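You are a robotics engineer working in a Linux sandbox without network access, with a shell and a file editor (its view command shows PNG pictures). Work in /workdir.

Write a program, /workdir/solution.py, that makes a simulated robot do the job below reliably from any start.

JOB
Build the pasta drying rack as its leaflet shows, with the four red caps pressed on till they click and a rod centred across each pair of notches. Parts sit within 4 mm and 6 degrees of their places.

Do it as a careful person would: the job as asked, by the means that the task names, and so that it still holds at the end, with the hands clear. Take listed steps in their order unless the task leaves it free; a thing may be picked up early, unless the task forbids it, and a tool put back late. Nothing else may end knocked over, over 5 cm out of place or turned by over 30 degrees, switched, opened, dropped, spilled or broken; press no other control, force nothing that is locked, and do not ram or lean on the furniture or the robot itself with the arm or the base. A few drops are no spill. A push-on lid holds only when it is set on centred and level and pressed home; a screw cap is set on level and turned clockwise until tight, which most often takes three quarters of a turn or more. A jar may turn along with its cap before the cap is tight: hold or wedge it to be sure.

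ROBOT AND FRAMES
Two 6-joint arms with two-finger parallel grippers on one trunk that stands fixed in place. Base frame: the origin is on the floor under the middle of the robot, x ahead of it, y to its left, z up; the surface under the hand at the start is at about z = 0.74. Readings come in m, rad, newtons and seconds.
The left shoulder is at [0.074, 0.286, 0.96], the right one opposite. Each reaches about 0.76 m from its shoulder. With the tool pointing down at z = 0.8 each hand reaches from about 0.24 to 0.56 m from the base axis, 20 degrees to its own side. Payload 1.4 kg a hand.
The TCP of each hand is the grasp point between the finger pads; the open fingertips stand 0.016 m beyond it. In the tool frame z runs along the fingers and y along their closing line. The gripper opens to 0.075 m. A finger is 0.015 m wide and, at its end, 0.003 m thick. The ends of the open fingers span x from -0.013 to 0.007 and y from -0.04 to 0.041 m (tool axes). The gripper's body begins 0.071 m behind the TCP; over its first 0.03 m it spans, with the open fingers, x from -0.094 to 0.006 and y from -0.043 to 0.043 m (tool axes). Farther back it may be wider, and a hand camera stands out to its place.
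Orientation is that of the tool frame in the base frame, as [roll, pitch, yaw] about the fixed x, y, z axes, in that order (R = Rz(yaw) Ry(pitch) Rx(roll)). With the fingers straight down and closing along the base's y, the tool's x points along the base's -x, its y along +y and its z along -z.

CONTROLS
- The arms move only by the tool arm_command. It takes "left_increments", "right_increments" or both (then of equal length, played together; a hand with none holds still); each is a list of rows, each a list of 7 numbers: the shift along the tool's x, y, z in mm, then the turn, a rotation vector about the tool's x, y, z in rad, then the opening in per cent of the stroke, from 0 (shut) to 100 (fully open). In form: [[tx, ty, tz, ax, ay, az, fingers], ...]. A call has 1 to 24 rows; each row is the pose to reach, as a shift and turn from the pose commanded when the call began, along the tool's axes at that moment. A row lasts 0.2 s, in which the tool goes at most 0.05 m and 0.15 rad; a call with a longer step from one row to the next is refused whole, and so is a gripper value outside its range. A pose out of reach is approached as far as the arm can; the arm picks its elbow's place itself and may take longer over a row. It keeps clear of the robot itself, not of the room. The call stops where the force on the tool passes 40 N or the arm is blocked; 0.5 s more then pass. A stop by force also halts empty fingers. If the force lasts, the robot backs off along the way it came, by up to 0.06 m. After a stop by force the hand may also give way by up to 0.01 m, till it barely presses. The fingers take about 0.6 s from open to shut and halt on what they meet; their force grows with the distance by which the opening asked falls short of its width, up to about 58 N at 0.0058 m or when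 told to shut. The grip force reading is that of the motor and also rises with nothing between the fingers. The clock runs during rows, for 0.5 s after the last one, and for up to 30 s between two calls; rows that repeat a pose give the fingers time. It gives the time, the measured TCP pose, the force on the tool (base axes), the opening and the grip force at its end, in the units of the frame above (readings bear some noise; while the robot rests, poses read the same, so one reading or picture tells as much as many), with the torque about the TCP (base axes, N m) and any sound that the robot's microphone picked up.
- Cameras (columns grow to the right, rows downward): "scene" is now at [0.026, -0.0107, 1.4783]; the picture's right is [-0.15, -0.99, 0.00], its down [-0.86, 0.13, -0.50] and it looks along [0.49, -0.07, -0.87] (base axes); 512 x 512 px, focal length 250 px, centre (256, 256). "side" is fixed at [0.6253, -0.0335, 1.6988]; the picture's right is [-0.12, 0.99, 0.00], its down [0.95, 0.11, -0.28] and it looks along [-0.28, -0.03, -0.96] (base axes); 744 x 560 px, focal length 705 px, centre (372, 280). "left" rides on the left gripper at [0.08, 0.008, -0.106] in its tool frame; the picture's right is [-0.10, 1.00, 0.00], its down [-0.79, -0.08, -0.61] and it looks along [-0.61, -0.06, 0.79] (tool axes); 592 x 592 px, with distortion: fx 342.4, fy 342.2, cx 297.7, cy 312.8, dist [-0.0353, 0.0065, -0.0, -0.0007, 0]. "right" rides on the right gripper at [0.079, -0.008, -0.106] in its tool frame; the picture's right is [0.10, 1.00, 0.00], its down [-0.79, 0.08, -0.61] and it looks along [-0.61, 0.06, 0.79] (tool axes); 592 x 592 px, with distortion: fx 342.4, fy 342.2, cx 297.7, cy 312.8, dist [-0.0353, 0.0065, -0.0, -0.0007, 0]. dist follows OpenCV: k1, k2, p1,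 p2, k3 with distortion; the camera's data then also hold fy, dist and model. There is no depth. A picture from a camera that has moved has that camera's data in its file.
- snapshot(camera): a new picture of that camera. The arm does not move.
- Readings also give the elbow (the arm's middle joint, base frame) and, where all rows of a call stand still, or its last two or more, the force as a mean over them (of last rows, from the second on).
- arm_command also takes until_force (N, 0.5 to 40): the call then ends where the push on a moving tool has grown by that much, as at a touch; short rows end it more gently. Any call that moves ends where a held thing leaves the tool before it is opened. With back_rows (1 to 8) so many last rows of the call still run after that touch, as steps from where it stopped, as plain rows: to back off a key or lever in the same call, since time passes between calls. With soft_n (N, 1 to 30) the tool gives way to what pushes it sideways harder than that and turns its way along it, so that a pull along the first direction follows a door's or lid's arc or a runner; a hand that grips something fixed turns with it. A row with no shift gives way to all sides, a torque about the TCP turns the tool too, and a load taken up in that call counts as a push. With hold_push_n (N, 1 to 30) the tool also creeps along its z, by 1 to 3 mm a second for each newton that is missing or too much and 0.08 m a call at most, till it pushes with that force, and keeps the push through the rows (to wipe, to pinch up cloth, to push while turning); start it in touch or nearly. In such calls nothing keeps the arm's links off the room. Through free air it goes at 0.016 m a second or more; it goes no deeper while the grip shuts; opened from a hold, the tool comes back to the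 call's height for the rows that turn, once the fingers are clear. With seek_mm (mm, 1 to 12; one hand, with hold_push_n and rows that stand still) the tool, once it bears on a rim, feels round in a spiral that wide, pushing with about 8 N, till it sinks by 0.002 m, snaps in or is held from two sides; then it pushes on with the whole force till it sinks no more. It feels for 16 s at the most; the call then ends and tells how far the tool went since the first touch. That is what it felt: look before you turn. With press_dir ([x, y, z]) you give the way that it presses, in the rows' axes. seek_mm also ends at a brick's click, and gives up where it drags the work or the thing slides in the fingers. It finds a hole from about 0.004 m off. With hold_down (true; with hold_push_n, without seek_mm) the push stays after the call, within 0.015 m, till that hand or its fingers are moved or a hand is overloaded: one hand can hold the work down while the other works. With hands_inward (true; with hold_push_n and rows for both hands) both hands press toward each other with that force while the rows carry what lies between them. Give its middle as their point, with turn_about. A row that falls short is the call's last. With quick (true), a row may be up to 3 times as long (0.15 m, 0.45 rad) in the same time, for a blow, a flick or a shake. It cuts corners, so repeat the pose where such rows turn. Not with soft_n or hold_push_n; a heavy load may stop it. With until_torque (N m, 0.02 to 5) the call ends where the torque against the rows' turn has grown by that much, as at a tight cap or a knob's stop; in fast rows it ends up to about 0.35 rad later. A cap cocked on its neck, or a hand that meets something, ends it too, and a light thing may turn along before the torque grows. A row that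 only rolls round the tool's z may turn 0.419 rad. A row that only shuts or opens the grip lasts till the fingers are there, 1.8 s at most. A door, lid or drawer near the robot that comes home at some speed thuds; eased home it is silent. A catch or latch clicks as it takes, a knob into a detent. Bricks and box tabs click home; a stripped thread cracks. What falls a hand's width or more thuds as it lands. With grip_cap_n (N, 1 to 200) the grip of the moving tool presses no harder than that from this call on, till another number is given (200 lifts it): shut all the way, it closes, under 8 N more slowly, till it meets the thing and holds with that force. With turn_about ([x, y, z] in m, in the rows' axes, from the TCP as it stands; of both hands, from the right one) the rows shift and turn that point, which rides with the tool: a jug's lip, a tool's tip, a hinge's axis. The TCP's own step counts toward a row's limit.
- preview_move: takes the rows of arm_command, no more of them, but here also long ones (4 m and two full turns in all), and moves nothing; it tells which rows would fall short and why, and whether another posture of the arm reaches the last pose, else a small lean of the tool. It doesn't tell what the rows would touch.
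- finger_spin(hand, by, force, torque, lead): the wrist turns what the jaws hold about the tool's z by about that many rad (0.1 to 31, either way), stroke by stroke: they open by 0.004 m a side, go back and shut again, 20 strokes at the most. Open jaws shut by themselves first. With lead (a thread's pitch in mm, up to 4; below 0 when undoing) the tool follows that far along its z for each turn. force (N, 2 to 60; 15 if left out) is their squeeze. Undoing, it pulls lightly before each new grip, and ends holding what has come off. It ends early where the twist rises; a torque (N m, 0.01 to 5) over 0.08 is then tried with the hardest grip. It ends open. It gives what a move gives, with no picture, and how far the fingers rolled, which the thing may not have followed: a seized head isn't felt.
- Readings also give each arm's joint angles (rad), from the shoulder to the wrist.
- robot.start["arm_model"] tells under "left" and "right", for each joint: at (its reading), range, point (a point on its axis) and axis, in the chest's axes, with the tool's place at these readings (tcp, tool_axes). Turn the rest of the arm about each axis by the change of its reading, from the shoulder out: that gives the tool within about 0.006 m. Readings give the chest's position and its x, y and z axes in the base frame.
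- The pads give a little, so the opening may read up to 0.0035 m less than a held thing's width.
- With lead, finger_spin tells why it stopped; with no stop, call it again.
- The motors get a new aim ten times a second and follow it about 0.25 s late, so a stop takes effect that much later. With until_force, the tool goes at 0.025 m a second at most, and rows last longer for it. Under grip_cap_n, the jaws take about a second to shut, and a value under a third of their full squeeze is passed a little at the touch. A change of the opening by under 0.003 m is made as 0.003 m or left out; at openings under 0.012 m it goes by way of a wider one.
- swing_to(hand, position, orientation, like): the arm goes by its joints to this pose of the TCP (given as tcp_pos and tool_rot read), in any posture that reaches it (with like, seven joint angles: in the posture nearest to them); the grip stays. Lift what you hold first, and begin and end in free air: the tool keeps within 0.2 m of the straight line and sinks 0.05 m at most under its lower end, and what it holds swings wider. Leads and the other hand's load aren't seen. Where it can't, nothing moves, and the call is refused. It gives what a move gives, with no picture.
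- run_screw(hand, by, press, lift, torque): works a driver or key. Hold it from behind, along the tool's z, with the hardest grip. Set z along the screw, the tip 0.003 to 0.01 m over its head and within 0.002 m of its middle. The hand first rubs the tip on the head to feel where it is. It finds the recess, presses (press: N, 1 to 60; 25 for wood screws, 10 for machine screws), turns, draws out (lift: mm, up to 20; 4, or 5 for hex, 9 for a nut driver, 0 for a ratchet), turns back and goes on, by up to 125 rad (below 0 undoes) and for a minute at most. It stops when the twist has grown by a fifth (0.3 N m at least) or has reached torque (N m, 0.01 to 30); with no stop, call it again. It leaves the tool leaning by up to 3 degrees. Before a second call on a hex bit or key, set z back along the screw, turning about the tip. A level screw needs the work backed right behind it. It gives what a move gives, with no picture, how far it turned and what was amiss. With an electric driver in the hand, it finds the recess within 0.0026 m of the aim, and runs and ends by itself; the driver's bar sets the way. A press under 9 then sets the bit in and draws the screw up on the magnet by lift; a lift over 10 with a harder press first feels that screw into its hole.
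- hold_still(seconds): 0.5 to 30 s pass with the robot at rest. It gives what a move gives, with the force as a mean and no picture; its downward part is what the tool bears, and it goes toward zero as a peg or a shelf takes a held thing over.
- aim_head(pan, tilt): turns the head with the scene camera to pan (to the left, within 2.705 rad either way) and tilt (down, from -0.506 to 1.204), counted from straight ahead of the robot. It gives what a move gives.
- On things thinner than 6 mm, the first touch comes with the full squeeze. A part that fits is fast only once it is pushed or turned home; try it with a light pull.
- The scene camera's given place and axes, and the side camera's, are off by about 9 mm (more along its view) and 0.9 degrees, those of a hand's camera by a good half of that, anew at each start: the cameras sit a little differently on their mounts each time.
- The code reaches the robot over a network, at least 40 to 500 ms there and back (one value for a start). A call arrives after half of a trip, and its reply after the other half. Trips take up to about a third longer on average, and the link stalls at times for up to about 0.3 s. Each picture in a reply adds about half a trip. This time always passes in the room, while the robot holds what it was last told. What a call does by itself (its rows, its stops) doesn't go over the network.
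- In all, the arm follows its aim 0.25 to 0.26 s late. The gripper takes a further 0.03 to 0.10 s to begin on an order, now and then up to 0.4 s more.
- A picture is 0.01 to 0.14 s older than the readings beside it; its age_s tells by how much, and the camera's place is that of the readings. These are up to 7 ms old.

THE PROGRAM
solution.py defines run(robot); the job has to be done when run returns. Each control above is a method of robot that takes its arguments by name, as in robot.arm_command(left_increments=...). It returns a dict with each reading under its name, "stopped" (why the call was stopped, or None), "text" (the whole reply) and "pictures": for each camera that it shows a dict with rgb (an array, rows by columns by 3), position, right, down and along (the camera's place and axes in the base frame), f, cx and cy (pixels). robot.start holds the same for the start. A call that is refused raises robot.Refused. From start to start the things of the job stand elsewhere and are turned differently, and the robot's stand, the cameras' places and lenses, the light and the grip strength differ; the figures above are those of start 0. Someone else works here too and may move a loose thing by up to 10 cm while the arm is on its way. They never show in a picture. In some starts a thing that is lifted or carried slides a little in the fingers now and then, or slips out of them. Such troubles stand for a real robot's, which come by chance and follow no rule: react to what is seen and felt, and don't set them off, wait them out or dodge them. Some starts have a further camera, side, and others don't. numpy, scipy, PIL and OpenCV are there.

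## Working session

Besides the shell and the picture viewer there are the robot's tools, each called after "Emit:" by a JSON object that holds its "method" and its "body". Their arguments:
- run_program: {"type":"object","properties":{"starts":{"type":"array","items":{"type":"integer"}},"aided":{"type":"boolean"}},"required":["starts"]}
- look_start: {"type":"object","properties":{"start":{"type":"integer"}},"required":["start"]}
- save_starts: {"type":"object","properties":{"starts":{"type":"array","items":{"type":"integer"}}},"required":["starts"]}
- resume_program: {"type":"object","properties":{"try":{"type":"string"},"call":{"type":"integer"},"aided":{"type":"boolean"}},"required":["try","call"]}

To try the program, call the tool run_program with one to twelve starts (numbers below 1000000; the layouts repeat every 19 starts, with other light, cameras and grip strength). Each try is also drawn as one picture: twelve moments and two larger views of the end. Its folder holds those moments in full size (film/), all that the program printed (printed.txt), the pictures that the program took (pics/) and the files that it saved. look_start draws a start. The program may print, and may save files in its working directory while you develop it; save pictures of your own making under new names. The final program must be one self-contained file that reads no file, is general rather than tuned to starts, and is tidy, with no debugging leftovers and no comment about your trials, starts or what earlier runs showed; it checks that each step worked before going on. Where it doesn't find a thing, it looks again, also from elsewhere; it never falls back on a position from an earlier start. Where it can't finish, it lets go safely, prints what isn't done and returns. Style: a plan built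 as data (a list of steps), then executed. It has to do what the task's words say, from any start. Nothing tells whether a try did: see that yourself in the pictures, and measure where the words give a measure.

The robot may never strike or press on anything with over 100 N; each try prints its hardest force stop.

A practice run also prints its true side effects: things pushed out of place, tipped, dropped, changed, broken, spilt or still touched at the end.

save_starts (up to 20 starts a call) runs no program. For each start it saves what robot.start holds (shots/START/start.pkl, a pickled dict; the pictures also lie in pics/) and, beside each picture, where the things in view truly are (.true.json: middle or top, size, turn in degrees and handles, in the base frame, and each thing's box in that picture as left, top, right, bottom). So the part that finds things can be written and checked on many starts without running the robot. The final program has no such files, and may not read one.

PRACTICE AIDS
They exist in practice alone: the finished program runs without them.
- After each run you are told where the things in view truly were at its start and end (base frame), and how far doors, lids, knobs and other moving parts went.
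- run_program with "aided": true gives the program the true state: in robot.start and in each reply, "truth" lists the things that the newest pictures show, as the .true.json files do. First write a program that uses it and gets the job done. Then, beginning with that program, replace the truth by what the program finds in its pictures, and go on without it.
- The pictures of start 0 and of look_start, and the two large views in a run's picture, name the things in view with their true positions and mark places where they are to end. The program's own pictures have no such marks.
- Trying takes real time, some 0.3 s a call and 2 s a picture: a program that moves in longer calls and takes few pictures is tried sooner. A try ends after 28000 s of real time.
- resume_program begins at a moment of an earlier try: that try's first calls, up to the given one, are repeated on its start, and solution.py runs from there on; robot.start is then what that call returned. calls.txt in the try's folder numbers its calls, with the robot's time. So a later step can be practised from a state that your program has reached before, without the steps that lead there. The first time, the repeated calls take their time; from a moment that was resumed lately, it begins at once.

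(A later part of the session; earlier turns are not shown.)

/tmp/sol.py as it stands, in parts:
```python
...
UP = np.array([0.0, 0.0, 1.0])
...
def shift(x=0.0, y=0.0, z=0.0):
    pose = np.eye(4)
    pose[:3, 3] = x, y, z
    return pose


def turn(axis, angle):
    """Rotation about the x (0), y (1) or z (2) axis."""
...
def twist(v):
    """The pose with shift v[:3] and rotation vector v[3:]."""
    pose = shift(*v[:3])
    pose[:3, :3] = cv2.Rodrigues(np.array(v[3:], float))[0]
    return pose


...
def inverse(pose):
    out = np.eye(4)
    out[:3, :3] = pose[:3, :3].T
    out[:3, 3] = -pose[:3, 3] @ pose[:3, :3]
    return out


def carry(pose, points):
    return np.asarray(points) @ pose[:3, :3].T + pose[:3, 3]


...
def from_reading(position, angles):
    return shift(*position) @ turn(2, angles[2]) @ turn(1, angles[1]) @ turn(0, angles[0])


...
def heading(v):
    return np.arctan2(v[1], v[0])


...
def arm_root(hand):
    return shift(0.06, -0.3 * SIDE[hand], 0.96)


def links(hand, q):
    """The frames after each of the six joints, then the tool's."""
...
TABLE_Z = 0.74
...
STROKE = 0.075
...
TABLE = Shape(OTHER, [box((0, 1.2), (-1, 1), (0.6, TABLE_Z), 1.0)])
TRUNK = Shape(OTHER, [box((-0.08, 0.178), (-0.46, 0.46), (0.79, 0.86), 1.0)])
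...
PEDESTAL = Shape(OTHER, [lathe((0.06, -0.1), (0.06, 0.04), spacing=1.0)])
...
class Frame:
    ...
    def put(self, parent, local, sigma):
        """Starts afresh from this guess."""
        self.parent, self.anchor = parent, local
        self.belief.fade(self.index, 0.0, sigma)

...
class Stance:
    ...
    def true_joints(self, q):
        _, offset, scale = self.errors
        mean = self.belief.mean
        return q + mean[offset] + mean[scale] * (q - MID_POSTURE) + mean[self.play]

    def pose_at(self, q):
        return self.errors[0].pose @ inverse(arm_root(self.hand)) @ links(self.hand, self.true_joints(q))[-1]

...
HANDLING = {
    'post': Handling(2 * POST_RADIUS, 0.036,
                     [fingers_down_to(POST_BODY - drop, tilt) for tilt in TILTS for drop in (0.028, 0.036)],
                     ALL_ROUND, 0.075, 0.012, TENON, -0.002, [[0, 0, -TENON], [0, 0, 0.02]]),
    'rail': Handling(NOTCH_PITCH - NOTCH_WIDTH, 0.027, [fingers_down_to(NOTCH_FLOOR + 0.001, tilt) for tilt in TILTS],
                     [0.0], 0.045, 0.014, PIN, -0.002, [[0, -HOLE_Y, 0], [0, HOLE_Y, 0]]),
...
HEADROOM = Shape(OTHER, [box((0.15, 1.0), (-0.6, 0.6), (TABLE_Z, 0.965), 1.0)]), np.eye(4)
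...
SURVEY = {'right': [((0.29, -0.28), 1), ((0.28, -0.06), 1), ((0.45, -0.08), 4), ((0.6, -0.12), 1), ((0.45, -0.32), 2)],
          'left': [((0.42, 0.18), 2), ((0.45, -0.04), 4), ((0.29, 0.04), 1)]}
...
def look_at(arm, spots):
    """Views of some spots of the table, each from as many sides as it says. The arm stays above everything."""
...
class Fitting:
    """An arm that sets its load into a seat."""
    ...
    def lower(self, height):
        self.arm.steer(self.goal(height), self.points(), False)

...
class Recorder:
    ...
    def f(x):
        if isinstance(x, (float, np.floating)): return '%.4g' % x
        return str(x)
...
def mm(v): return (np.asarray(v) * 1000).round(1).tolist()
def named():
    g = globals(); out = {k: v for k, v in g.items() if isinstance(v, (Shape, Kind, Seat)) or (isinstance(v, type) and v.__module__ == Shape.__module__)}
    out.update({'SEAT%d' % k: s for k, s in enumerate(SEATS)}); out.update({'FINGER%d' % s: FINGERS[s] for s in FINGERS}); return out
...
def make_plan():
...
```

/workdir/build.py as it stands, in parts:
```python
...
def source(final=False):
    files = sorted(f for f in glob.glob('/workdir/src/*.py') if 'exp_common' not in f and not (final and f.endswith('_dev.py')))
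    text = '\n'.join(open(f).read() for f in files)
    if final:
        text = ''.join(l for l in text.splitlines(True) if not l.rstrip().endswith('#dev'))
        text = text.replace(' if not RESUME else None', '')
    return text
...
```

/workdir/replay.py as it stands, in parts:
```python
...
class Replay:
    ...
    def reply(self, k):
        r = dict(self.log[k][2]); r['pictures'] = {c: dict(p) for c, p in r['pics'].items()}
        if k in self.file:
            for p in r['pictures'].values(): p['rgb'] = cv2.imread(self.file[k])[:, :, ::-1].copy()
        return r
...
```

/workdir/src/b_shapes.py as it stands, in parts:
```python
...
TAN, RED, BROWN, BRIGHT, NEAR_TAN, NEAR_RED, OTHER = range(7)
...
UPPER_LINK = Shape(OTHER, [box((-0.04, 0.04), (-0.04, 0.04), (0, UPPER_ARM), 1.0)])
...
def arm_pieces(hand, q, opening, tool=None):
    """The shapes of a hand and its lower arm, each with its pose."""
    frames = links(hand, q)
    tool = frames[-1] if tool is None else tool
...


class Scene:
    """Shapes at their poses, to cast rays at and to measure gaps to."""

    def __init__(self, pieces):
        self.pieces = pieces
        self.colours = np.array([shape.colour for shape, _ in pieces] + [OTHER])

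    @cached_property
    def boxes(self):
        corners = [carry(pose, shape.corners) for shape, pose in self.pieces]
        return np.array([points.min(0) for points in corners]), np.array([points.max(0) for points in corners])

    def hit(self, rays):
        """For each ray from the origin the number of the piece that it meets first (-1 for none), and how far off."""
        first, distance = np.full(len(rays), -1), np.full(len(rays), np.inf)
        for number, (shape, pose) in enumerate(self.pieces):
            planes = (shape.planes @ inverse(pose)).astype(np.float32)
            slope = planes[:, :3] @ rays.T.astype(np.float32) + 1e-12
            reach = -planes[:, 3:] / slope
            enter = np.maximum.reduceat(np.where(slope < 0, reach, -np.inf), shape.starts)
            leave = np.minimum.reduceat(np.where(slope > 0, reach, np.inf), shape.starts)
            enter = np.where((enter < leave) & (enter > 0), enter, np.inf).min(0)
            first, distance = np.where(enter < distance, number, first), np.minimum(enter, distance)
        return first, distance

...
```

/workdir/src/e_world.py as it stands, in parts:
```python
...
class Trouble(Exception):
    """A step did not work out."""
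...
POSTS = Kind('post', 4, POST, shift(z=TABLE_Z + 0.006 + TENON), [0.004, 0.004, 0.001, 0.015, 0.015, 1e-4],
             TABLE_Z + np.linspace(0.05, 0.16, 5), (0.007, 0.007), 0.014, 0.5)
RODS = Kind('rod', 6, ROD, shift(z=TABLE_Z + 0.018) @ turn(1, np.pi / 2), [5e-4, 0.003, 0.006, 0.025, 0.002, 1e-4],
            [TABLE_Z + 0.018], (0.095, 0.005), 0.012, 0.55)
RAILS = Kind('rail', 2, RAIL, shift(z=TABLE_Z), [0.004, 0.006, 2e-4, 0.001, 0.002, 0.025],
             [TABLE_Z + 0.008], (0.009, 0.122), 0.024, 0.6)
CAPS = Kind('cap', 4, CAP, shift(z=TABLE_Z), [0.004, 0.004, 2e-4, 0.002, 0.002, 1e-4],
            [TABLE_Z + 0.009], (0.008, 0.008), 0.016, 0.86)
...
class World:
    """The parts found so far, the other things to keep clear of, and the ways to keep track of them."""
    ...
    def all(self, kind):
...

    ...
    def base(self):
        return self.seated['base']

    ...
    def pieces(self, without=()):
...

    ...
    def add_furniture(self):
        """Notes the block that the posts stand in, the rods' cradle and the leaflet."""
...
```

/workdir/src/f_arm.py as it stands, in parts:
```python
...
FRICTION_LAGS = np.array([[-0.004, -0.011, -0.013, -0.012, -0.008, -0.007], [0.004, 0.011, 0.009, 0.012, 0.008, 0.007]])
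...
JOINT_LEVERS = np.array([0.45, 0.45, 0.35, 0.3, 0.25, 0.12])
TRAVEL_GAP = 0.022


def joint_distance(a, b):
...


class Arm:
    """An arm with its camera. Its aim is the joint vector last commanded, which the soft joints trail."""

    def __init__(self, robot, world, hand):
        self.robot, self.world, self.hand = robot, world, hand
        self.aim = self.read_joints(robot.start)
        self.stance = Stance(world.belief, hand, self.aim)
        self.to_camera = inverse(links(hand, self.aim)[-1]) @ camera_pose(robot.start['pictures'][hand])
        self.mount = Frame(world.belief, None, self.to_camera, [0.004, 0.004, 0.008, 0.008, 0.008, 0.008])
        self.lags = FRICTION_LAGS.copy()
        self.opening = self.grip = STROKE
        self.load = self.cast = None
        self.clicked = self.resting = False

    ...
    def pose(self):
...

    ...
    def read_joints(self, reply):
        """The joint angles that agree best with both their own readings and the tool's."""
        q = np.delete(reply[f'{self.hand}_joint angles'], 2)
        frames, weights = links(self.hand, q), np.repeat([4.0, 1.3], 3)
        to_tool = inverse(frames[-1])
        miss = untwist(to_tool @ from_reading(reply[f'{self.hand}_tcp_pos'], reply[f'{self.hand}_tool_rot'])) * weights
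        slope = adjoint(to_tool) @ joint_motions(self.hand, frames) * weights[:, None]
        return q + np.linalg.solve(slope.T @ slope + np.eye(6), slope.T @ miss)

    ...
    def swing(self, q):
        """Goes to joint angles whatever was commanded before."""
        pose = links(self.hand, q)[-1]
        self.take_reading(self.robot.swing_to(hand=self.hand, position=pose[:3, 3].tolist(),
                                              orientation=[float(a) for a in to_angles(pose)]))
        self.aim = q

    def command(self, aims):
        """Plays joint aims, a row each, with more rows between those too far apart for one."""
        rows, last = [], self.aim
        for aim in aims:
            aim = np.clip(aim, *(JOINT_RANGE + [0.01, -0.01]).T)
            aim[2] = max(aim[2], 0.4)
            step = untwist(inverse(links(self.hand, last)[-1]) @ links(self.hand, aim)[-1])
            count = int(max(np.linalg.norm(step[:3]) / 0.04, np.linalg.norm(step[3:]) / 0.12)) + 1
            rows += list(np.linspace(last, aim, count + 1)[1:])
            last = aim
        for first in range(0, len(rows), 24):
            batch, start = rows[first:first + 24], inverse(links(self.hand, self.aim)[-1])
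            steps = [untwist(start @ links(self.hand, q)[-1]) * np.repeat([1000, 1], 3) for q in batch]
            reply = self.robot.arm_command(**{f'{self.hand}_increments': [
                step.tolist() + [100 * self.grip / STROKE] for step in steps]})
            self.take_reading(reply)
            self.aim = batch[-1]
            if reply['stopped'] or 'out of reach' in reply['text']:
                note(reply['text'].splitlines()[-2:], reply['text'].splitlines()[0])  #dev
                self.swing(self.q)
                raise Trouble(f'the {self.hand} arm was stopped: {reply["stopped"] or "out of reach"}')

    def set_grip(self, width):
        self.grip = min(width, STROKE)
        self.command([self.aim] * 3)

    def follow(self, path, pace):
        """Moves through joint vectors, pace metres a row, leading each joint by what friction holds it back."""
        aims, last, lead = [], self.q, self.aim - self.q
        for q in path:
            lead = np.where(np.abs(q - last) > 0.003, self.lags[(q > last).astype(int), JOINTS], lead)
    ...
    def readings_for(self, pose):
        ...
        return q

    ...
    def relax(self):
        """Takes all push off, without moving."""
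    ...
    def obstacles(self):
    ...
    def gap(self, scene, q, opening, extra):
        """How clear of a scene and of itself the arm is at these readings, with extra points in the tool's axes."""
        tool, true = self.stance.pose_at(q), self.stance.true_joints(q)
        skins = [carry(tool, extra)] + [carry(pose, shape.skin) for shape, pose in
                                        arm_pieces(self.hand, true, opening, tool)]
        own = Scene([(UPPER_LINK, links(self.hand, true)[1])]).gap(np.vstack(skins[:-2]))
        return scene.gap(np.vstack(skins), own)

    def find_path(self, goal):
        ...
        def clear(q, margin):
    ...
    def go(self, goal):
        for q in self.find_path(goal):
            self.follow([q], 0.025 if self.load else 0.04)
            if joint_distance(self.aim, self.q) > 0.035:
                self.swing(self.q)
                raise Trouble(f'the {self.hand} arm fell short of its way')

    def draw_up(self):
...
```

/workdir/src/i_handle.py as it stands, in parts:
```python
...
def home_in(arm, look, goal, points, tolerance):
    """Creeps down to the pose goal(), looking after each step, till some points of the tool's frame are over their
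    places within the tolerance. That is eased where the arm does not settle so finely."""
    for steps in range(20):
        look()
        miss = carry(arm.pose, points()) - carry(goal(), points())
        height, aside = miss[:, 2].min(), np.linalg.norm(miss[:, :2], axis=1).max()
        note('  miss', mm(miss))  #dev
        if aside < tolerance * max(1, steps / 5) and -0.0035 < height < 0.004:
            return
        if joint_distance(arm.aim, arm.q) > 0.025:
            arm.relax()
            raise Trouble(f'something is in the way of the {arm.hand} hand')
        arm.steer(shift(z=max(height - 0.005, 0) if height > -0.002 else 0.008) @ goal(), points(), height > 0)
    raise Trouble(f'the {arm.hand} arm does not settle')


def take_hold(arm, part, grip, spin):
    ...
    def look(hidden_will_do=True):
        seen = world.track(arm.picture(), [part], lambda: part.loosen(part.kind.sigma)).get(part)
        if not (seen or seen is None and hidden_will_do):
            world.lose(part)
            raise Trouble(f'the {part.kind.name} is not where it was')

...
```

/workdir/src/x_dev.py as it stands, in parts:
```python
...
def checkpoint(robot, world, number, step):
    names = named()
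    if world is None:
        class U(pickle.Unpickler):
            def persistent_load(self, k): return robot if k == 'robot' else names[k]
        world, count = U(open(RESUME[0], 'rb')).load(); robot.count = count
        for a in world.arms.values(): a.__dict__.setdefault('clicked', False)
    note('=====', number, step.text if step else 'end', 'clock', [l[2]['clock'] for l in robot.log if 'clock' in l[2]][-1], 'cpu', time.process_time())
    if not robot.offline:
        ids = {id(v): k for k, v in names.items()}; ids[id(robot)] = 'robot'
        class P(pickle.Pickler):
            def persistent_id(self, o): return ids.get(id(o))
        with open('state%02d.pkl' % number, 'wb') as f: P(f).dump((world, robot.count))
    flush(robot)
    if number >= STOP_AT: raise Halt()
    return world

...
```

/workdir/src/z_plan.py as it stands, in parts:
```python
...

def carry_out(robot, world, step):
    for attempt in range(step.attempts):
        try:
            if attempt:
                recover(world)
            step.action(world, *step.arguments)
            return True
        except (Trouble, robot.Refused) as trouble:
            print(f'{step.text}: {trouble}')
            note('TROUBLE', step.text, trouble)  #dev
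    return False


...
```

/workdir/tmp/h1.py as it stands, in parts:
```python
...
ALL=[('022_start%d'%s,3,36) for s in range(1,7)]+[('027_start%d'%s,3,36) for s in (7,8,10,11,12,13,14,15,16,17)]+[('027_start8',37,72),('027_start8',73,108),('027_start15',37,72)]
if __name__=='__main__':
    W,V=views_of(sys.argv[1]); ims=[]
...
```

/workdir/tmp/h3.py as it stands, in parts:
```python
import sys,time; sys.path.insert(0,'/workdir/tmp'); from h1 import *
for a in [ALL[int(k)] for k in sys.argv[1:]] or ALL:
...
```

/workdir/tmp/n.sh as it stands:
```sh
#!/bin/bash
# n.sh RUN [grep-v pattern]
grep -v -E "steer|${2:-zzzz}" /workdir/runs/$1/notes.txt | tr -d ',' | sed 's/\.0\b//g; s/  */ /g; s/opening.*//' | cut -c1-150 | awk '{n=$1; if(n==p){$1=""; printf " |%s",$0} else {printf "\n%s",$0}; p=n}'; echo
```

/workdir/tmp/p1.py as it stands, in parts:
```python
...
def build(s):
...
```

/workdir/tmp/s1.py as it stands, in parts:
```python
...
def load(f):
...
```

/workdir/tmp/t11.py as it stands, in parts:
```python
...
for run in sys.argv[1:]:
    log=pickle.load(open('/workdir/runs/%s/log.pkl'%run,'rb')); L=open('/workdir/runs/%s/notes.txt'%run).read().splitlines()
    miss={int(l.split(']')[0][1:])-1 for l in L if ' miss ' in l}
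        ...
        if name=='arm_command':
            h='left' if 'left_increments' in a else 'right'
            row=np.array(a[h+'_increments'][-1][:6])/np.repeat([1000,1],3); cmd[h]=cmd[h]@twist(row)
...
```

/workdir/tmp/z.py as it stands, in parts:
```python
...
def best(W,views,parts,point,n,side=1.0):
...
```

```bash
cd /workdir; python3 - <<'EOF'
import re
def sub(path, a, b):
    s=open(path).read(); assert s.count(a)==1,(path,a,s.count(a)); open(path,'w').write(s.replace(a,b))
sub('src/b_shapes.py', '''    def hit(self, rays):''', '''    @cached_property
    def slender(self):
        """The skins of the wooden and red pieces, which would fit between the points of a coarser skin."""
        return np.vstack([carry(pose, shape.skin) for shape, pose in self.pieces if shape.colour != OTHER] + [UP * 9])

    def hit(self, rays):''')
sub('src/f_arm.py', '''        skins = [carry(tool, extra)] + [carry(pose, shape.skin) for shape, pose in
                                        arm_pieces(self.hand, true, opening, tool)]
        own = Scene([(UPPER_LINK, links(self.hand, true)[1])]).gap(np.vstack(skins[:-2]))
        return scene.gap(np.vstack(skins), own)
''', '''        pieces = arm_pieces(self.hand, true, opening, tool)
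        skins = [carry(tool, extra)] + [carry(pose, shape.skin) for shape, pose in pieces]
        gap = min([0.03] + [0.2 * (joint_distance(q, snag) - SNAG_RADIUS) for snag in self.snags])
        gap = Scene([(UPPER_LINK, links(self.hand, true)[1])]).gap(np.vstack(skins[:-2]), gap)
        return Scene(pieces[2:]).gap(scene.slender, scene.gap(np.vstack(skins), gap))
''')
sub('src/f_arm.py', '''TRAVEL_GAP = 0.022
''', '''TRAVEL_GAP, SNAG_RADIUS, FREE_LEAD = 0.022, 0.015, 0.026
''')
sub('src/f_arm.py', '''    """An arm with its camera. Its aim is the joint vector last commanded, which the soft joints trail."""
''', '''    """An arm with its camera. Its aim is the joint vector last commanded, which the soft joints trail. Its snags are
    joint vectors at which it has met something, to be kept away from for the rest of a step."""
''')
sub('src/f_arm.py', '''        self.lags = FRICTION_LAGS.copy()
''', '''        self.lags, self.snags = FRICTION_LAGS.copy(), []
''')
sub('src/f_arm.py', '''                self.swing(self.q)
                raise Trouble(f'the {self.hand} arm was stopped: {reply["stopped"] or "out of reach"}')
''', '''                self.swing(self.q)
                self.snags.append(self.q)
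                raise Trouble(f'the {self.hand} arm was stopped: {reply["stopped"] or "out of reach"}')

    def check_free(self):
        """Makes sure that the tool trails its aim by no more than it does in free air."""
        if np.linalg.norm((links(self.hand, self.aim)[-1] - links(self.hand, self.q)[-1])[:3, 3]) > FREE_LEAD:
            self.relax()
            self.snags.append(self.q)
            raise Trouble(f'something is in the way of the {self.hand} hand')
''')
sub('src/f_arm.py', '''            if joint_distance(self.aim, self.q) > 0.035:
                self.swing(self.q)
                raise Trouble(f'the {self.hand} arm fell short of its way')
''', '''            self.check_free()
''')
sub('src/i_handle.py', '''        if joint_distance(arm.aim, arm.q) > 0.025:
            arm.relax()
            raise Trouble(f'something is in the way of the {arm.hand} hand')
''', '''        arm.check_free()
''')
sub('src/z_plan.py', '''def carry_out(robot, world, step):
''', '''def carry_out(robot, world, step):
    for arm in world.arms.values():
        arm.snags.clear()
''')
sub('src/x_dev.py', '''        for a in world.arms.values(): a.__dict__.setdefault('clicked', False)
''', '''        for a in world.arms.values(): a.__dict__.setdefault('clicked', False); a.__dict__.setdefault('snags', [])
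        for shape, _ in world.furniture: shape.corners = np.vstack([s.corners for s in shape.solids])
''')
EOF
cat > tmp/t12.py <<'EOF'
"""TCP lead after every command, with the notes that follow"""
import sys,re,pickle; sys.path.insert(0,'/workdir'); import build, numpy as np
G={}; exec(build.source(),G); globals().update(G)
for run in sys.argv[1:]:
    log=pickle.load(open('/workdir/runs/%s/log.pkl'%run,'rb')); L=open('/workdir/runs/%s/notes.txt'%run).read().splitlines()
    N={}
    for l in L:
        if l.startswith('['): N.setdefault(int(l.split(']')[0][1:]),l.split(']',1)[1].split()[0])
    cmd={}; out=[]
    for k,(name,a,r) in enumerate(log):
        if name=='swing_to': cmd[a['hand']]=from_reading(a['position'],a['orientation'])
        if name=='arm_command':
            h='left' if 'left_increments' in a else 'right'
            row=np.array(a[h+'_increments'][-1][:6])/np.repeat([1000,1],3); cmd[h]=cmd[h]@twist(row)
            m=from_reading(r[h+'_tcp_pos'],r[h+'_tool_rot']); d=cmd[h][:3,3]-m[:3,3]
            if np.linalg.norm(d)>0.019 and N.get(k) not in('pressed',) and 'heard: snap' not in r['text']: out.append('%d:%d:%s/%s'%(k,np.linalg.norm(d)*1000,N.get(k,''),N.get(k+1,'')))
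    print(run,*out)
EOF
python3 tmp/t12.py $(ls runs | grep 027) | cut -c1-700
```

```text
027_start10
027_start11 615:19:/rack 617:22:/rack 619:22:/rack 635:23:/rack
027_start12 344:21:/miss 346:33:/miss 348:46:/miss 356:22:/miss 358:35:/miss 366:23:/miss 368:37:/miss 376:24:/miss 378:37:/miss
027_start13 441:19:/load 496:21:/load 528:23:/load 555:24:/load 557:22:/
027_start14
027_start15
027_start16
027_start17
027_start7
027_start8
```

```bash
cd /workdir; sed -i 's/FREE_LEAD = 0.022, 0.015, 0.026/FREE_LEAD = 0.022, 0.015, 0.028/' src/f_arm.py; ls runs/*/state01.pkl | tr '\n' ' '; ls runs | head -20 | tr '\n' ' '
cat > tmp/dry.py <<'EOF'
"""dry.py start[:seed] ... : the whole plan on an ideal robot with ideal sight; reports grasps, troubles and the least gaps"""
import sys, os, time, pickle, glob, json; sys.path.insert(0,'/workdir'); import build
open('/tmp/dry_sol%d.py'%os.getpid(),'w').write(build.source()); exec(compile(build.source(),'/tmp/dry_sol%d.py'%os.getpid(),'exec'))
OUT=[]; STATE={}
def note(*a):
    if os.environ.get('N') and a[0].strip() in('choice','layover','TROUBLE'): print(*a)
    if a[0].strip() in ('choice','layover'):
        w=a[1].split(); OUT.append(('>' if 'lay' in a[0] else '')+w[0][0]+w[6]+('e' if w[-1]=='end' else '')+(':'+w[1][1:4] if float(w[1])<-1.2 else '')+('@%d'%a[2][0] if len(a)>2 else ''))
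    if a[0]=='TROUBLE' and 'not where it was' not in str(a[2]): OUT.append('<%s>'%a[2])
def truth_check(*a): pass
class Fake:
    class Refused(Exception): pass
    offline=True
def load(s):
    files=sorted(f for f in glob.glob('/workdir/runs/*_start*/state01.pkl') if int(f.split('start')[1].split('/')[0])%19==s%19)
    names=named()
    class U(pickle.Unpickler):
        def persistent_load(self,k): return Fake if k=='robot' else names[k]
    W,_=U(open(files[-1],'rb')).load()
    W.add_furniture(); W.belief.cov*=0; W.belief.cov+=1e-8*np.eye(len(W.belief.cov))
    for a in W.arms.values(): a.snags=[]; a.clicked=False; a.lags=a.lags*0; a.aim=a.q
    return W
NAMES={id(v):k for k,v in list(globals().items()) if isinstance(v,Shape)}; NAMES[id(HEADROOM[0])]='HEAD'
def audit(arm,q):
    W=arm.world; true=arm.stance.true_joints(q); tool=arm.stance.pose_at(q); own=arm_pieces(arm.hand,true,arm.opening,tool)
    if STATE.get('scene') is None: STATE['scene']=arm.obstacles()
    sc=STATE['scene']; extra=np.zeros((0,3)); snags,arm.snags=arm.snags,[]; g=arm.gap(sc,q,arm.opening,extra); arm.snags=snags
    if g<0.003:
        for n,(sh,po) in zip('ffpcwl',own):
            for o in sc.pieces+([(UPPER_LINK,links(arm.hand,true)[1])] if n not in 'wl' else []):
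                d=Scene([o]).gap(carry(po,sh.skin))
                if n!='f': d=Scene([(sh,po)]).gap(Scene([o]).slender,d)
                if d<(0.003 if n!='f' else -0.001) and not (n=='f' and o[0].colour!=OTHER and np.linalg.norm(o[1][:3,3]-STATE.get('target',UP))<0.004):
                    k=n+NAMES.get(id(o[0]),'?'); STATE['gaps'][k]=min(STATE['gaps'].get(k,1),d)
    if arm.load:
        for o in sc.pieces:
            d=Scene([o]).gap(carry(tool@arm.load.local,arm.load.shape.skin))
            if d<0.001 and STATE.get('free'): k='L'+NAMES.get(id(o[0]),'?'); STATE['gaps'][k]=min(STATE['gaps'].get(k,1),d)
def command(self,aims):
    STATE['scene']=None
    for aim in aims:
        if os.environ.get('A') and joint_distance(aim,STATE.get('q',aim*0))>0.008: audit(self,aim); STATE['q']=aim
    self.aim=np.array(aims[-1]); self.stance.q=self.aim.copy(); self.resting=False
    self.opening=self.grip if self.grip else STATE['width']-0.0015
def steer(self,pose,points,free=True): self.command([self.readings_for(pose)])
go0=Arm.go
def go(self,goal):
    STATE['free']=True
    try: go0(self,goal)
    finally: STATE['free']=False
Arm.command=command; Arm.steer=steer; Arm.picture=lambda *a,**k:None; Arm.go=go; Arm.set_grip=lambda self,w:(setattr(self,'grip',min(w,STROKE)),self.command([self.aim]))
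def track(self,view,parts,*doubts):
    if STATE.get('move') is not None and parts==[STATE['move']]:
        STATE['move']=None; return {parts[0]:False}
    return {p:True for p in parts}
World.track=track; World.agreement=lambda *a:1.0
def elsewhere(W,part):
    sc=Scene([p for p in W.pieces([part]) if p[0] is not TABLE]); R=STATE['random']
    for _ in range(200):
        a,r=R.uniform(0,7),R.uniform(0.03,0.1); pose=shift(r*np.cos(a),r*np.sin(a))@part.pose@turn(2,R.normal(0,0.1)); sk=carry(pose,part.shape.skin)
        if sc.gap(sk)>0.01 and sk[:,0].min()>float(os.environ.get('X0',0.2)): return pose
def find_again(self,views,part):
    part.put(None,STATE.pop('to',part.pose),np.zeros(6)); self.parts=self.parts+[part]; self.lost.remove(part); return True
World.find_again=find_again
take0=take_hold
def take_hold(arm,part,grip,spin):
    STATE['width']=HANDLING[part.kind.name].width; STATE['target']=part.pose[:3,3]
    if part.kind.name==STATE.get('kind') and part.pose[2,3]<TABLE_Z+0.005:
        STATE['skip']-=1
        if STATE['skip']<0:
            to=elsewhere(arm.world,part); STATE['kind']=None
            if to is not None: STATE['move'],STATE['to']=part,to; OUT.append('MOVE%s'%[int(x) for x in mm(to[:2,3])])
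    take0(arm,part,grip,spin)
def press_on(self): self.lower(0); self.arm.clicked=True
Fitting.press_on=press_on
let0=let_go
def let_go(arm): STATE['target']=arm.load.pose[:3,3]; let0(arm)
def allow_play(W): pass
def tie_down(W,p): p.put(W.base,inverse(W.base.pose)@p.pose,np.zeros(6))
def fake_survey(W):
    f,W.furniture=W.furniture,[]; parts,W.parts=W.parts,[]
    for hand,spots in SURVEY.items(): OUT.append(str(len(look_at(W.arms[hand],spots))))
    W.furniture,W.parts=f,parts
if __name__=='__main__':
  for arg in sys.argv[1:]:
    s,*seed=map(int,arg.split(':')); STATE.clear(); OUT.clear(); t=time.time()
    try: W=load(s)
    except IndexError: print(s,'no state'); continue
    if seed: R=STATE['random']=np.random.default_rng(seed[0]*100+s); STATE['kind']=('rail','cap')[seed[0]%2]; STATE['skip']=R.integers(2 if seed[0]%2==0 else 4)
    plan=make_plan(); plan[0]=plan[0]._replace(action=fake_survey); ok=True
    for n,step in enumerate(plan):
        if n>=int(os.environ.get('STOP',99)): break
        if n in(1,2,3,7,9,13,19): OUT.append('|')
        STATE['gaps']={}; so,sys.stdout=sys.stdout,(sys.stdout if os.environ.get('N') else io.StringIO()); ok=carry_out(Fake,W,step); sys.stdout=so
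        if STATE['gaps']: OUT.append('{'+','.join('%s%d'%(k,round(1000*v)) for k,v in STATE['gaps'].items())+'}')
        if not ok: OUT.append('FAILED %d'%n); break
    print(arg,*OUT,'%.0fs'%(time.time()-t),flush=True)
EOF
time A=1 python3 tmp/dry.py 12
```

```text
runs/009_start0/state01.pkl runs/010_start0/state01.pkl runs/011_start0/state01.pkl runs/012_start0/state01.pkl runs/013_start0/state01.pkl runs/014_start0/state01.pkl runs/015_start0/state01.pkl runs/022_start1/state01.pkl runs/022_start2/state01.pkl runs/022_start3/state01.pkl runs/022_start4/state01.pkl runs/022_start5/state01.pkl runs/022_start6/state01.pkl runs/024_start3/state01.pkl runs/025_start3/state01.pkl runs/027_start10/state01.pkl runs/027_start11/state01.pkl runs/027_start12/state01.pkl runs/027_start13/state01.pkl runs/027_start14/state01.pkl runs/027_start15/state01.pkl runs/027_start16/state01.pkl runs/027_start17/state01.pkl runs/027_start7/state01.pkl 002_start9 003_start9 004_start0 004_start19 004_start3 004_start8 005_start3 006_start3 007_start3 008_start0 008_start8 009_start0 010_start0 011_start0 012_start0 013_start0 014_start0 015_start0 016_start0 017_start0 12 9 7 | >r24@265 | >r8@415 >r-16@286 >r4@330 | r36 r16 r24 r20 | r32:1.4 r20 | l24 r20 r-28 r-16 | r8 r8 l8 l12 l8 l8 | 112s
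real	1m52.547s
user	1m52.688s
sys	0m0.032s
```

```bash
cd /workdir; export OMP_NUM_THREADS=1 OPENBLAS_NUM_THREADS=1; (A=1 timeout 570 python3 tmp/dry.py 1 2 3 4 5 6 7 > tmp/d1.txt 2>&1 &) ; A=1 timeout 570 python3 tmp/dry.py 10 11 13 14 15 16 17 > tmp/d2.txt 2>&1; cat tmp/d1.txt tmp/d2.txt
```

```text
Traceback (most recent call last):
  File "/workdir/tmp/dry.py", line 94, in <module>
    STATE['gaps']={}; so,sys.stdout=sys.stdout,(sys.stdout if os.environ.get('N') else io.StringIO()); ok=carry_out(Fake,W,step); sys.stdout=so
                                                                                                          ~~~~~~~~~^^^^^^^^^^^^^
  File "/tmp/dry_sol7680.py", line 2044, in carry_out
    step.action(world, *step.arguments)
    ~~~~~~~~~~~^^^^^^^^^^^^^^^^^^^^^^^^
  File "/workdir/tmp/dry.py", line 82, in fake_survey
    for hand,spots in SURVEY.items(): OUT.append(str(len(look_at(W.arms[hand],spots))))
                                                         ~~~~~~~^^^^^^^^^^^^^^^^^^^^
  File "/tmp/dry_sol7680.py", line 1397, in look_at
    goals = [q for spot, count in spots for q in lookouts(arm, np.array(spot), count, world.searches)]
                                                                                      ^^^^^^^^^^^^^^
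AttributeError: 'World' object has no attribute 'searches'
10 9 7 | | >r8@416 >r-12@287 >r4@330 | r36 r16 r24 r24 | r36:1.5 r24 {cTRUNK2} | l40 r20 l-24 <no arm can bring a cap there> <no arm can bring a cap there> <no arm can bring a cap there> <no arm can bring a cap there> <no arm can bring a cap there> FAILED 12 194s
11 9 7 | >r32@292 | | r36 r20 r20 r16 | r32:1.4 >r0@358 r20 | l36 r24 r28 r12 | r20e r20e r20e l24e l24e l24e | 110s
13 9 7 | | | r40 r20 r24 r20 | r36:1.5 >r0@327 r20 | l44 r24 r28 r36 | r24e r20e r16e l24e l24e l24e | 61s
14 9 7 | | | r40 r20 r24 r20 | r36:1.5 >r-4@337 r20 | l36 r24 r32 r32 | l28e l24e l20e l20e l16e l8 | 65s
15 9 7 | >r28@392 | | r40 r24 r24 r32 | r36:1.5 r24 | r44 r28 r28 r36 | r24e r20e r24e l24e l20e l20e | 85s
```

```bash
cd /workdir; export OMP_NUM_THREADS=1 OPENBLAS_NUM_THREADS=1; sed -i 's/    W.add_furniture(); W.belief.cov\*=0/    W.__dict__.setdefault("searches",1); W.__dict__.setdefault("lost",[]); W.add_furniture(); W.belief.cov*=0/' tmp/dry.py
cat > tmp/l1.py <<'EOF'
import sys; sys.path.insert(0,'/workdir/tmp'); from dry import *
for s in range(19):
    try: W=load(s)
    except Exception as e: print(s,repr(e)[:60]); continue
    f=lambda p:'(%d,%d)'%tuple(p.pose[:2,3]*1000)
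    print(s,'base',f(W.base),'%d°'%np.degrees(heading(W.base.pose[:,0])),'rails',*map(f,W.all(RAILS)),'caps',*map(f,W.all(CAPS)),'rods',f(W.all(RODS)[0]),'posts',f(W.all(POSTS)[0]),hasattr(W,'worktop'))
EOF
python3 tmp/l1.py; bash tmp/n.sh 027_start10 | awk -F'[][]' '$2>30 && $2<100' | grep -v miss | cut -c1-250
```

```text
0 base (454,-62) 0° rails (352,-82) (258,-38) caps (281,-225) (232,-234) (248,-302) (597,-203) rods (407,100) posts (526,-298) True
1 base (495,-78) -3° rails (356,-98) (292,-80) caps (267,-256) (296,-312) (397,-363) (645,-312) rods (346,91) posts (388,-266) True
2 base (460,-82) -1° rails (346,-76) (264,12) caps (255,-290) (365,-300) (602,-77) (624,-201) rods (459,81) posts (426,-269) True
3 base (481,-40) -12° rails (343,-38) (278,-74) caps (325,-226) (406,-315) (609,-56) (608,-145) rods (497,137) posts (404,-225) True
4 base (460,-75) 0° rails (349,-83) (246,-32) caps (314,-275) (237,-233) (563,-206) (602,-317) rods (499,89) posts (388,-291) True
5 base (479,-21) -2° rails (284,31) (350,-9) caps (262,-145) (258,-247) (554,-283) (476,-264) rods (460,160) posts (389,-201) True
6 base (456,-92) 0° rails (344,-88) (270,-84) caps (387,-337) (585,-61) (596,-309) (586,-352) rods (386,91) posts (380,-271) True
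7 base (410,-84) 1° rails (296,-51) (233,6) caps (493,-288) (500,-350) (538,-224) (638,-305) rods (430,87) posts (279,-277) True
8 IndexError('list index out of range')
9 IndexError('list index out of range')
10 base (431,-12) 1° rails (300,-21) (227,-23) caps (328,-235) (307,-278) (190,-223) (556,54) rods (397,150) posts (383,-239) True
11 base (475,-85) -3° rails (348,-71) (269,-1) caps (239,-281) (579,-280) (622,-140) (616,-350) rods (461,89) posts (333,-290) True
12 base (430,-29) 1° rails (316,-21) (218,-5) caps (305,-284) (204,-204) (544,-45) (539,-131) rods (332,160) posts (370,-223) True
13 base (486,-85) -3° rails (365,-51) (251,-112) caps (361,-205) (524,-339) (430,-355) (669,-325) rods (476,101) posts (374,-277) True
14 base (452,-25) 0° rails (350,-35) (246,-57) caps (271,-260) (494,-306) (543,-273) (575,-127) rods (459,135) posts (372,-207) True
15 base (483,-65) 2° rails (332,-20) (388,-44) caps (321,-303) (600,-86) (663,-332) (572,-315) rods (469,117) posts (431,-246) True
16 base (471,-134) 0° rails (357,-114) (270,-130) caps (301,-390) (365,-270) (239,-289) (609,-204) rods (391,55) posts (385,-353) True
17 base (495,-61) 3° rails (361,-47) (290,-22) caps (403,-341) (458,-327) (638,-204) (678,-285) rods (444,113) posts (383,-258) True
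18 IndexError('list index out of range')
[36] sightings ['r' 'r' 'r' 'r' 'r' 'l' 'l' 'l' 'l' 'l' 'l' 'l'] | rail ([299.9 -21] 0.87) ([227.2 -22.5] 0.86) | rod ([397.6 150.8] 0.83) ([398.9 178.1] 0.83) ([405.1 286.2] 0.84) ([400.5 205.1] 0.83) ([402.1 232.1] 0.85) ([403.9 259.2] 0.82) | post
[42] TROUBLE bring the caps within reach the cap is not where it was
[52] guess [190.5 -223.6 740.1 0.4 -0.5 0] [190.2 -223.2 740.5 7.2 5.4 2.2] 0.475 | guess [326 350 740 0 0 0] [325.1 343 740.2 -1.6 -1.1 0.1] 0.8095 | guess [630 474 740 0 0 0] [632.7 472.8 739.9 -0.5 -2 0.1] 0 | guess [198 -222 740 0 0 0] [190.5 -22
[62] guess [190.5 -223.6 740.1 0.4 -0.5 0] [188.9 -223.4 740.9 -25.6 22.2 -9.7] 1 | guess [188 -224 740 0 0 0] [189.1 -223.7 739.7 0.5 0.3 -0.1] 1 | guess [326 350 740 0 0 0] [325.1 343 740.2 -1.6 -1.1 0.1] 0.8095 | guess [376 522 740 0 0 0] [384 543
[78] at grasp [-1.1 0.5 0.5]
[79] shut 20.1 [-0.5 0.5 0.1]
[81] load True [1.8 0.5 0.7 -8.7 5 -12.2] 
[84] rack o | load True [-0 0.1 0.1 -8.3 -33.4 -10]
[94] truth cap[0 -2.4 0.5] | ===== 2 bring the rails within reach clock 226.7 cpu 94.45 | layover right -0.97 [300.1 -21.6 740.3] tilt 8 spin 0.00 [416.2 -12.5 768]
```

```bash
cd /workdir; export OMP_NUM_THREADS=1 OPENBLAS_NUM_THREADS=1; cat > tmp/t13.py <<'EOF'
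"""t13.py RUN... : least gaps of the arm pieces (at read angles) to the trunk and the upper link over a run"""
import sys,re,pickle; sys.path.insert(0,'/workdir'); import build, numpy as np
G={}; exec(build.source(),G); globals().update(G)
T=Scene([(TRUNK,np.eye(4))])
for run in sys.argv[1:]:
    log=pickle.load(open('/workdir/runs/%s/log.pkl'%run,'rb')); best={}
    for k,(name,a,r) in enumerate(log):
        if name!='arm_command': continue
        h='left' if 'left_increments' in a else 'right'; q=np.delete(r[h+'_joint angles'],2); U=Scene([(UPPER_LINK,links(h,q)[1])]); D=Scene([(PEDESTAL,arm_root(h))])
        for n,(sh,po) in zip('ffpcwl',arm_pieces(h,q,r[h+'_opening'])):
            pts=carry(po,sh.skin)
            for m,S in (('T',T),('U',U),('D',D)):
                if m=='U' and n in 'wl': continue
                g=S.gap(pts)
                if g<0.008 and g<best.get(n+m,(1,))[0]:
                    i=np.argmin([S.gap(p[None]) for p in pts]); best[n+m]=(g,k,(1000*pts[i]).round().astype(int).tolist(),(1000*sh.skin[i]).round().astype(int).tolist(),'REACH' if 'out of reach' in r['text'] else '')
    for n,b in best.items(): print(run,n,'%.1f'%(1000*b[0]),*b[1:])
EOF
python3 tmp/t13.py $(ls runs | grep -E '02[27]'); grep -n -i -E "reach|short|itself" runs/027_start17/notes.txt | head -5 | cut -c1-600
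```

```text
022_start2 cT 6.0 368 [165, 31, 866] [89, -22, -97] 
022_start3 cT -8.5 245 [169, -47, 807] [105, -22, -117] 
022_start4 cT 3.4 315 [181, -108, 843] [105, -22, -117] 
022_start5 cT -15.5 347 [162, -22, 829] [105, -22, -117] 
022_start5 fT -1.3 426 [177, -223, 844] [7, -26, -68] 
022_start5 pT -0.9 428 [177, -209, 858] [7, -43, -95] 
022_start6 cT 2.0 314 [179, -90, 862] [91, -22, -99] 
027_start10 fT -5.7 41 [172, -244, 801] [7, 0, 16] 
027_start10 cT -4.3 466 [174, -294, 842] [105, 22, -117] 
027_start11 cT 7.0 173 [185, -81, 857] [105, -22, -117] 
027_start12 cT 4.8 120 [183, -4, 859] [91, 22, -99] 
027_start13 cT 0.5 259 [178, -97, 845] [105, -22, -117] 
027_start15 cT -12.1 458 [166, -374, 841] [105, 22, -117] 
027_start16 cT 3.3 352 [181, -425, 858] [105, 22, -117] 
027_start16 fT 7.1 352 [185, -314, 843] [7, 26, -68] 
027_start17 cT -5.4 278 [173, -15, 852] [91, 22, -99] 
027_start7 cD 7.9 96 [127, -295, 963] [105, 16, -117] 
027_start7 cT -6.6 298 [171, -98, 852] [89, 22, -97] 
10:[36] ===== 1 bring the caps within reach clock 57 cpu 28.4
11:[36] ===== 2 bring the rails within reach clock 57 cpu 32.51
196:[247] TROUBLE fit the near rail the right arm was stopped: out of reach
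201:[258] TROUBLE fit the near rail the right arm was stopped: out of reach
206:[269] TROUBLE fit the near rail the right arm was stopped: out of reach
```

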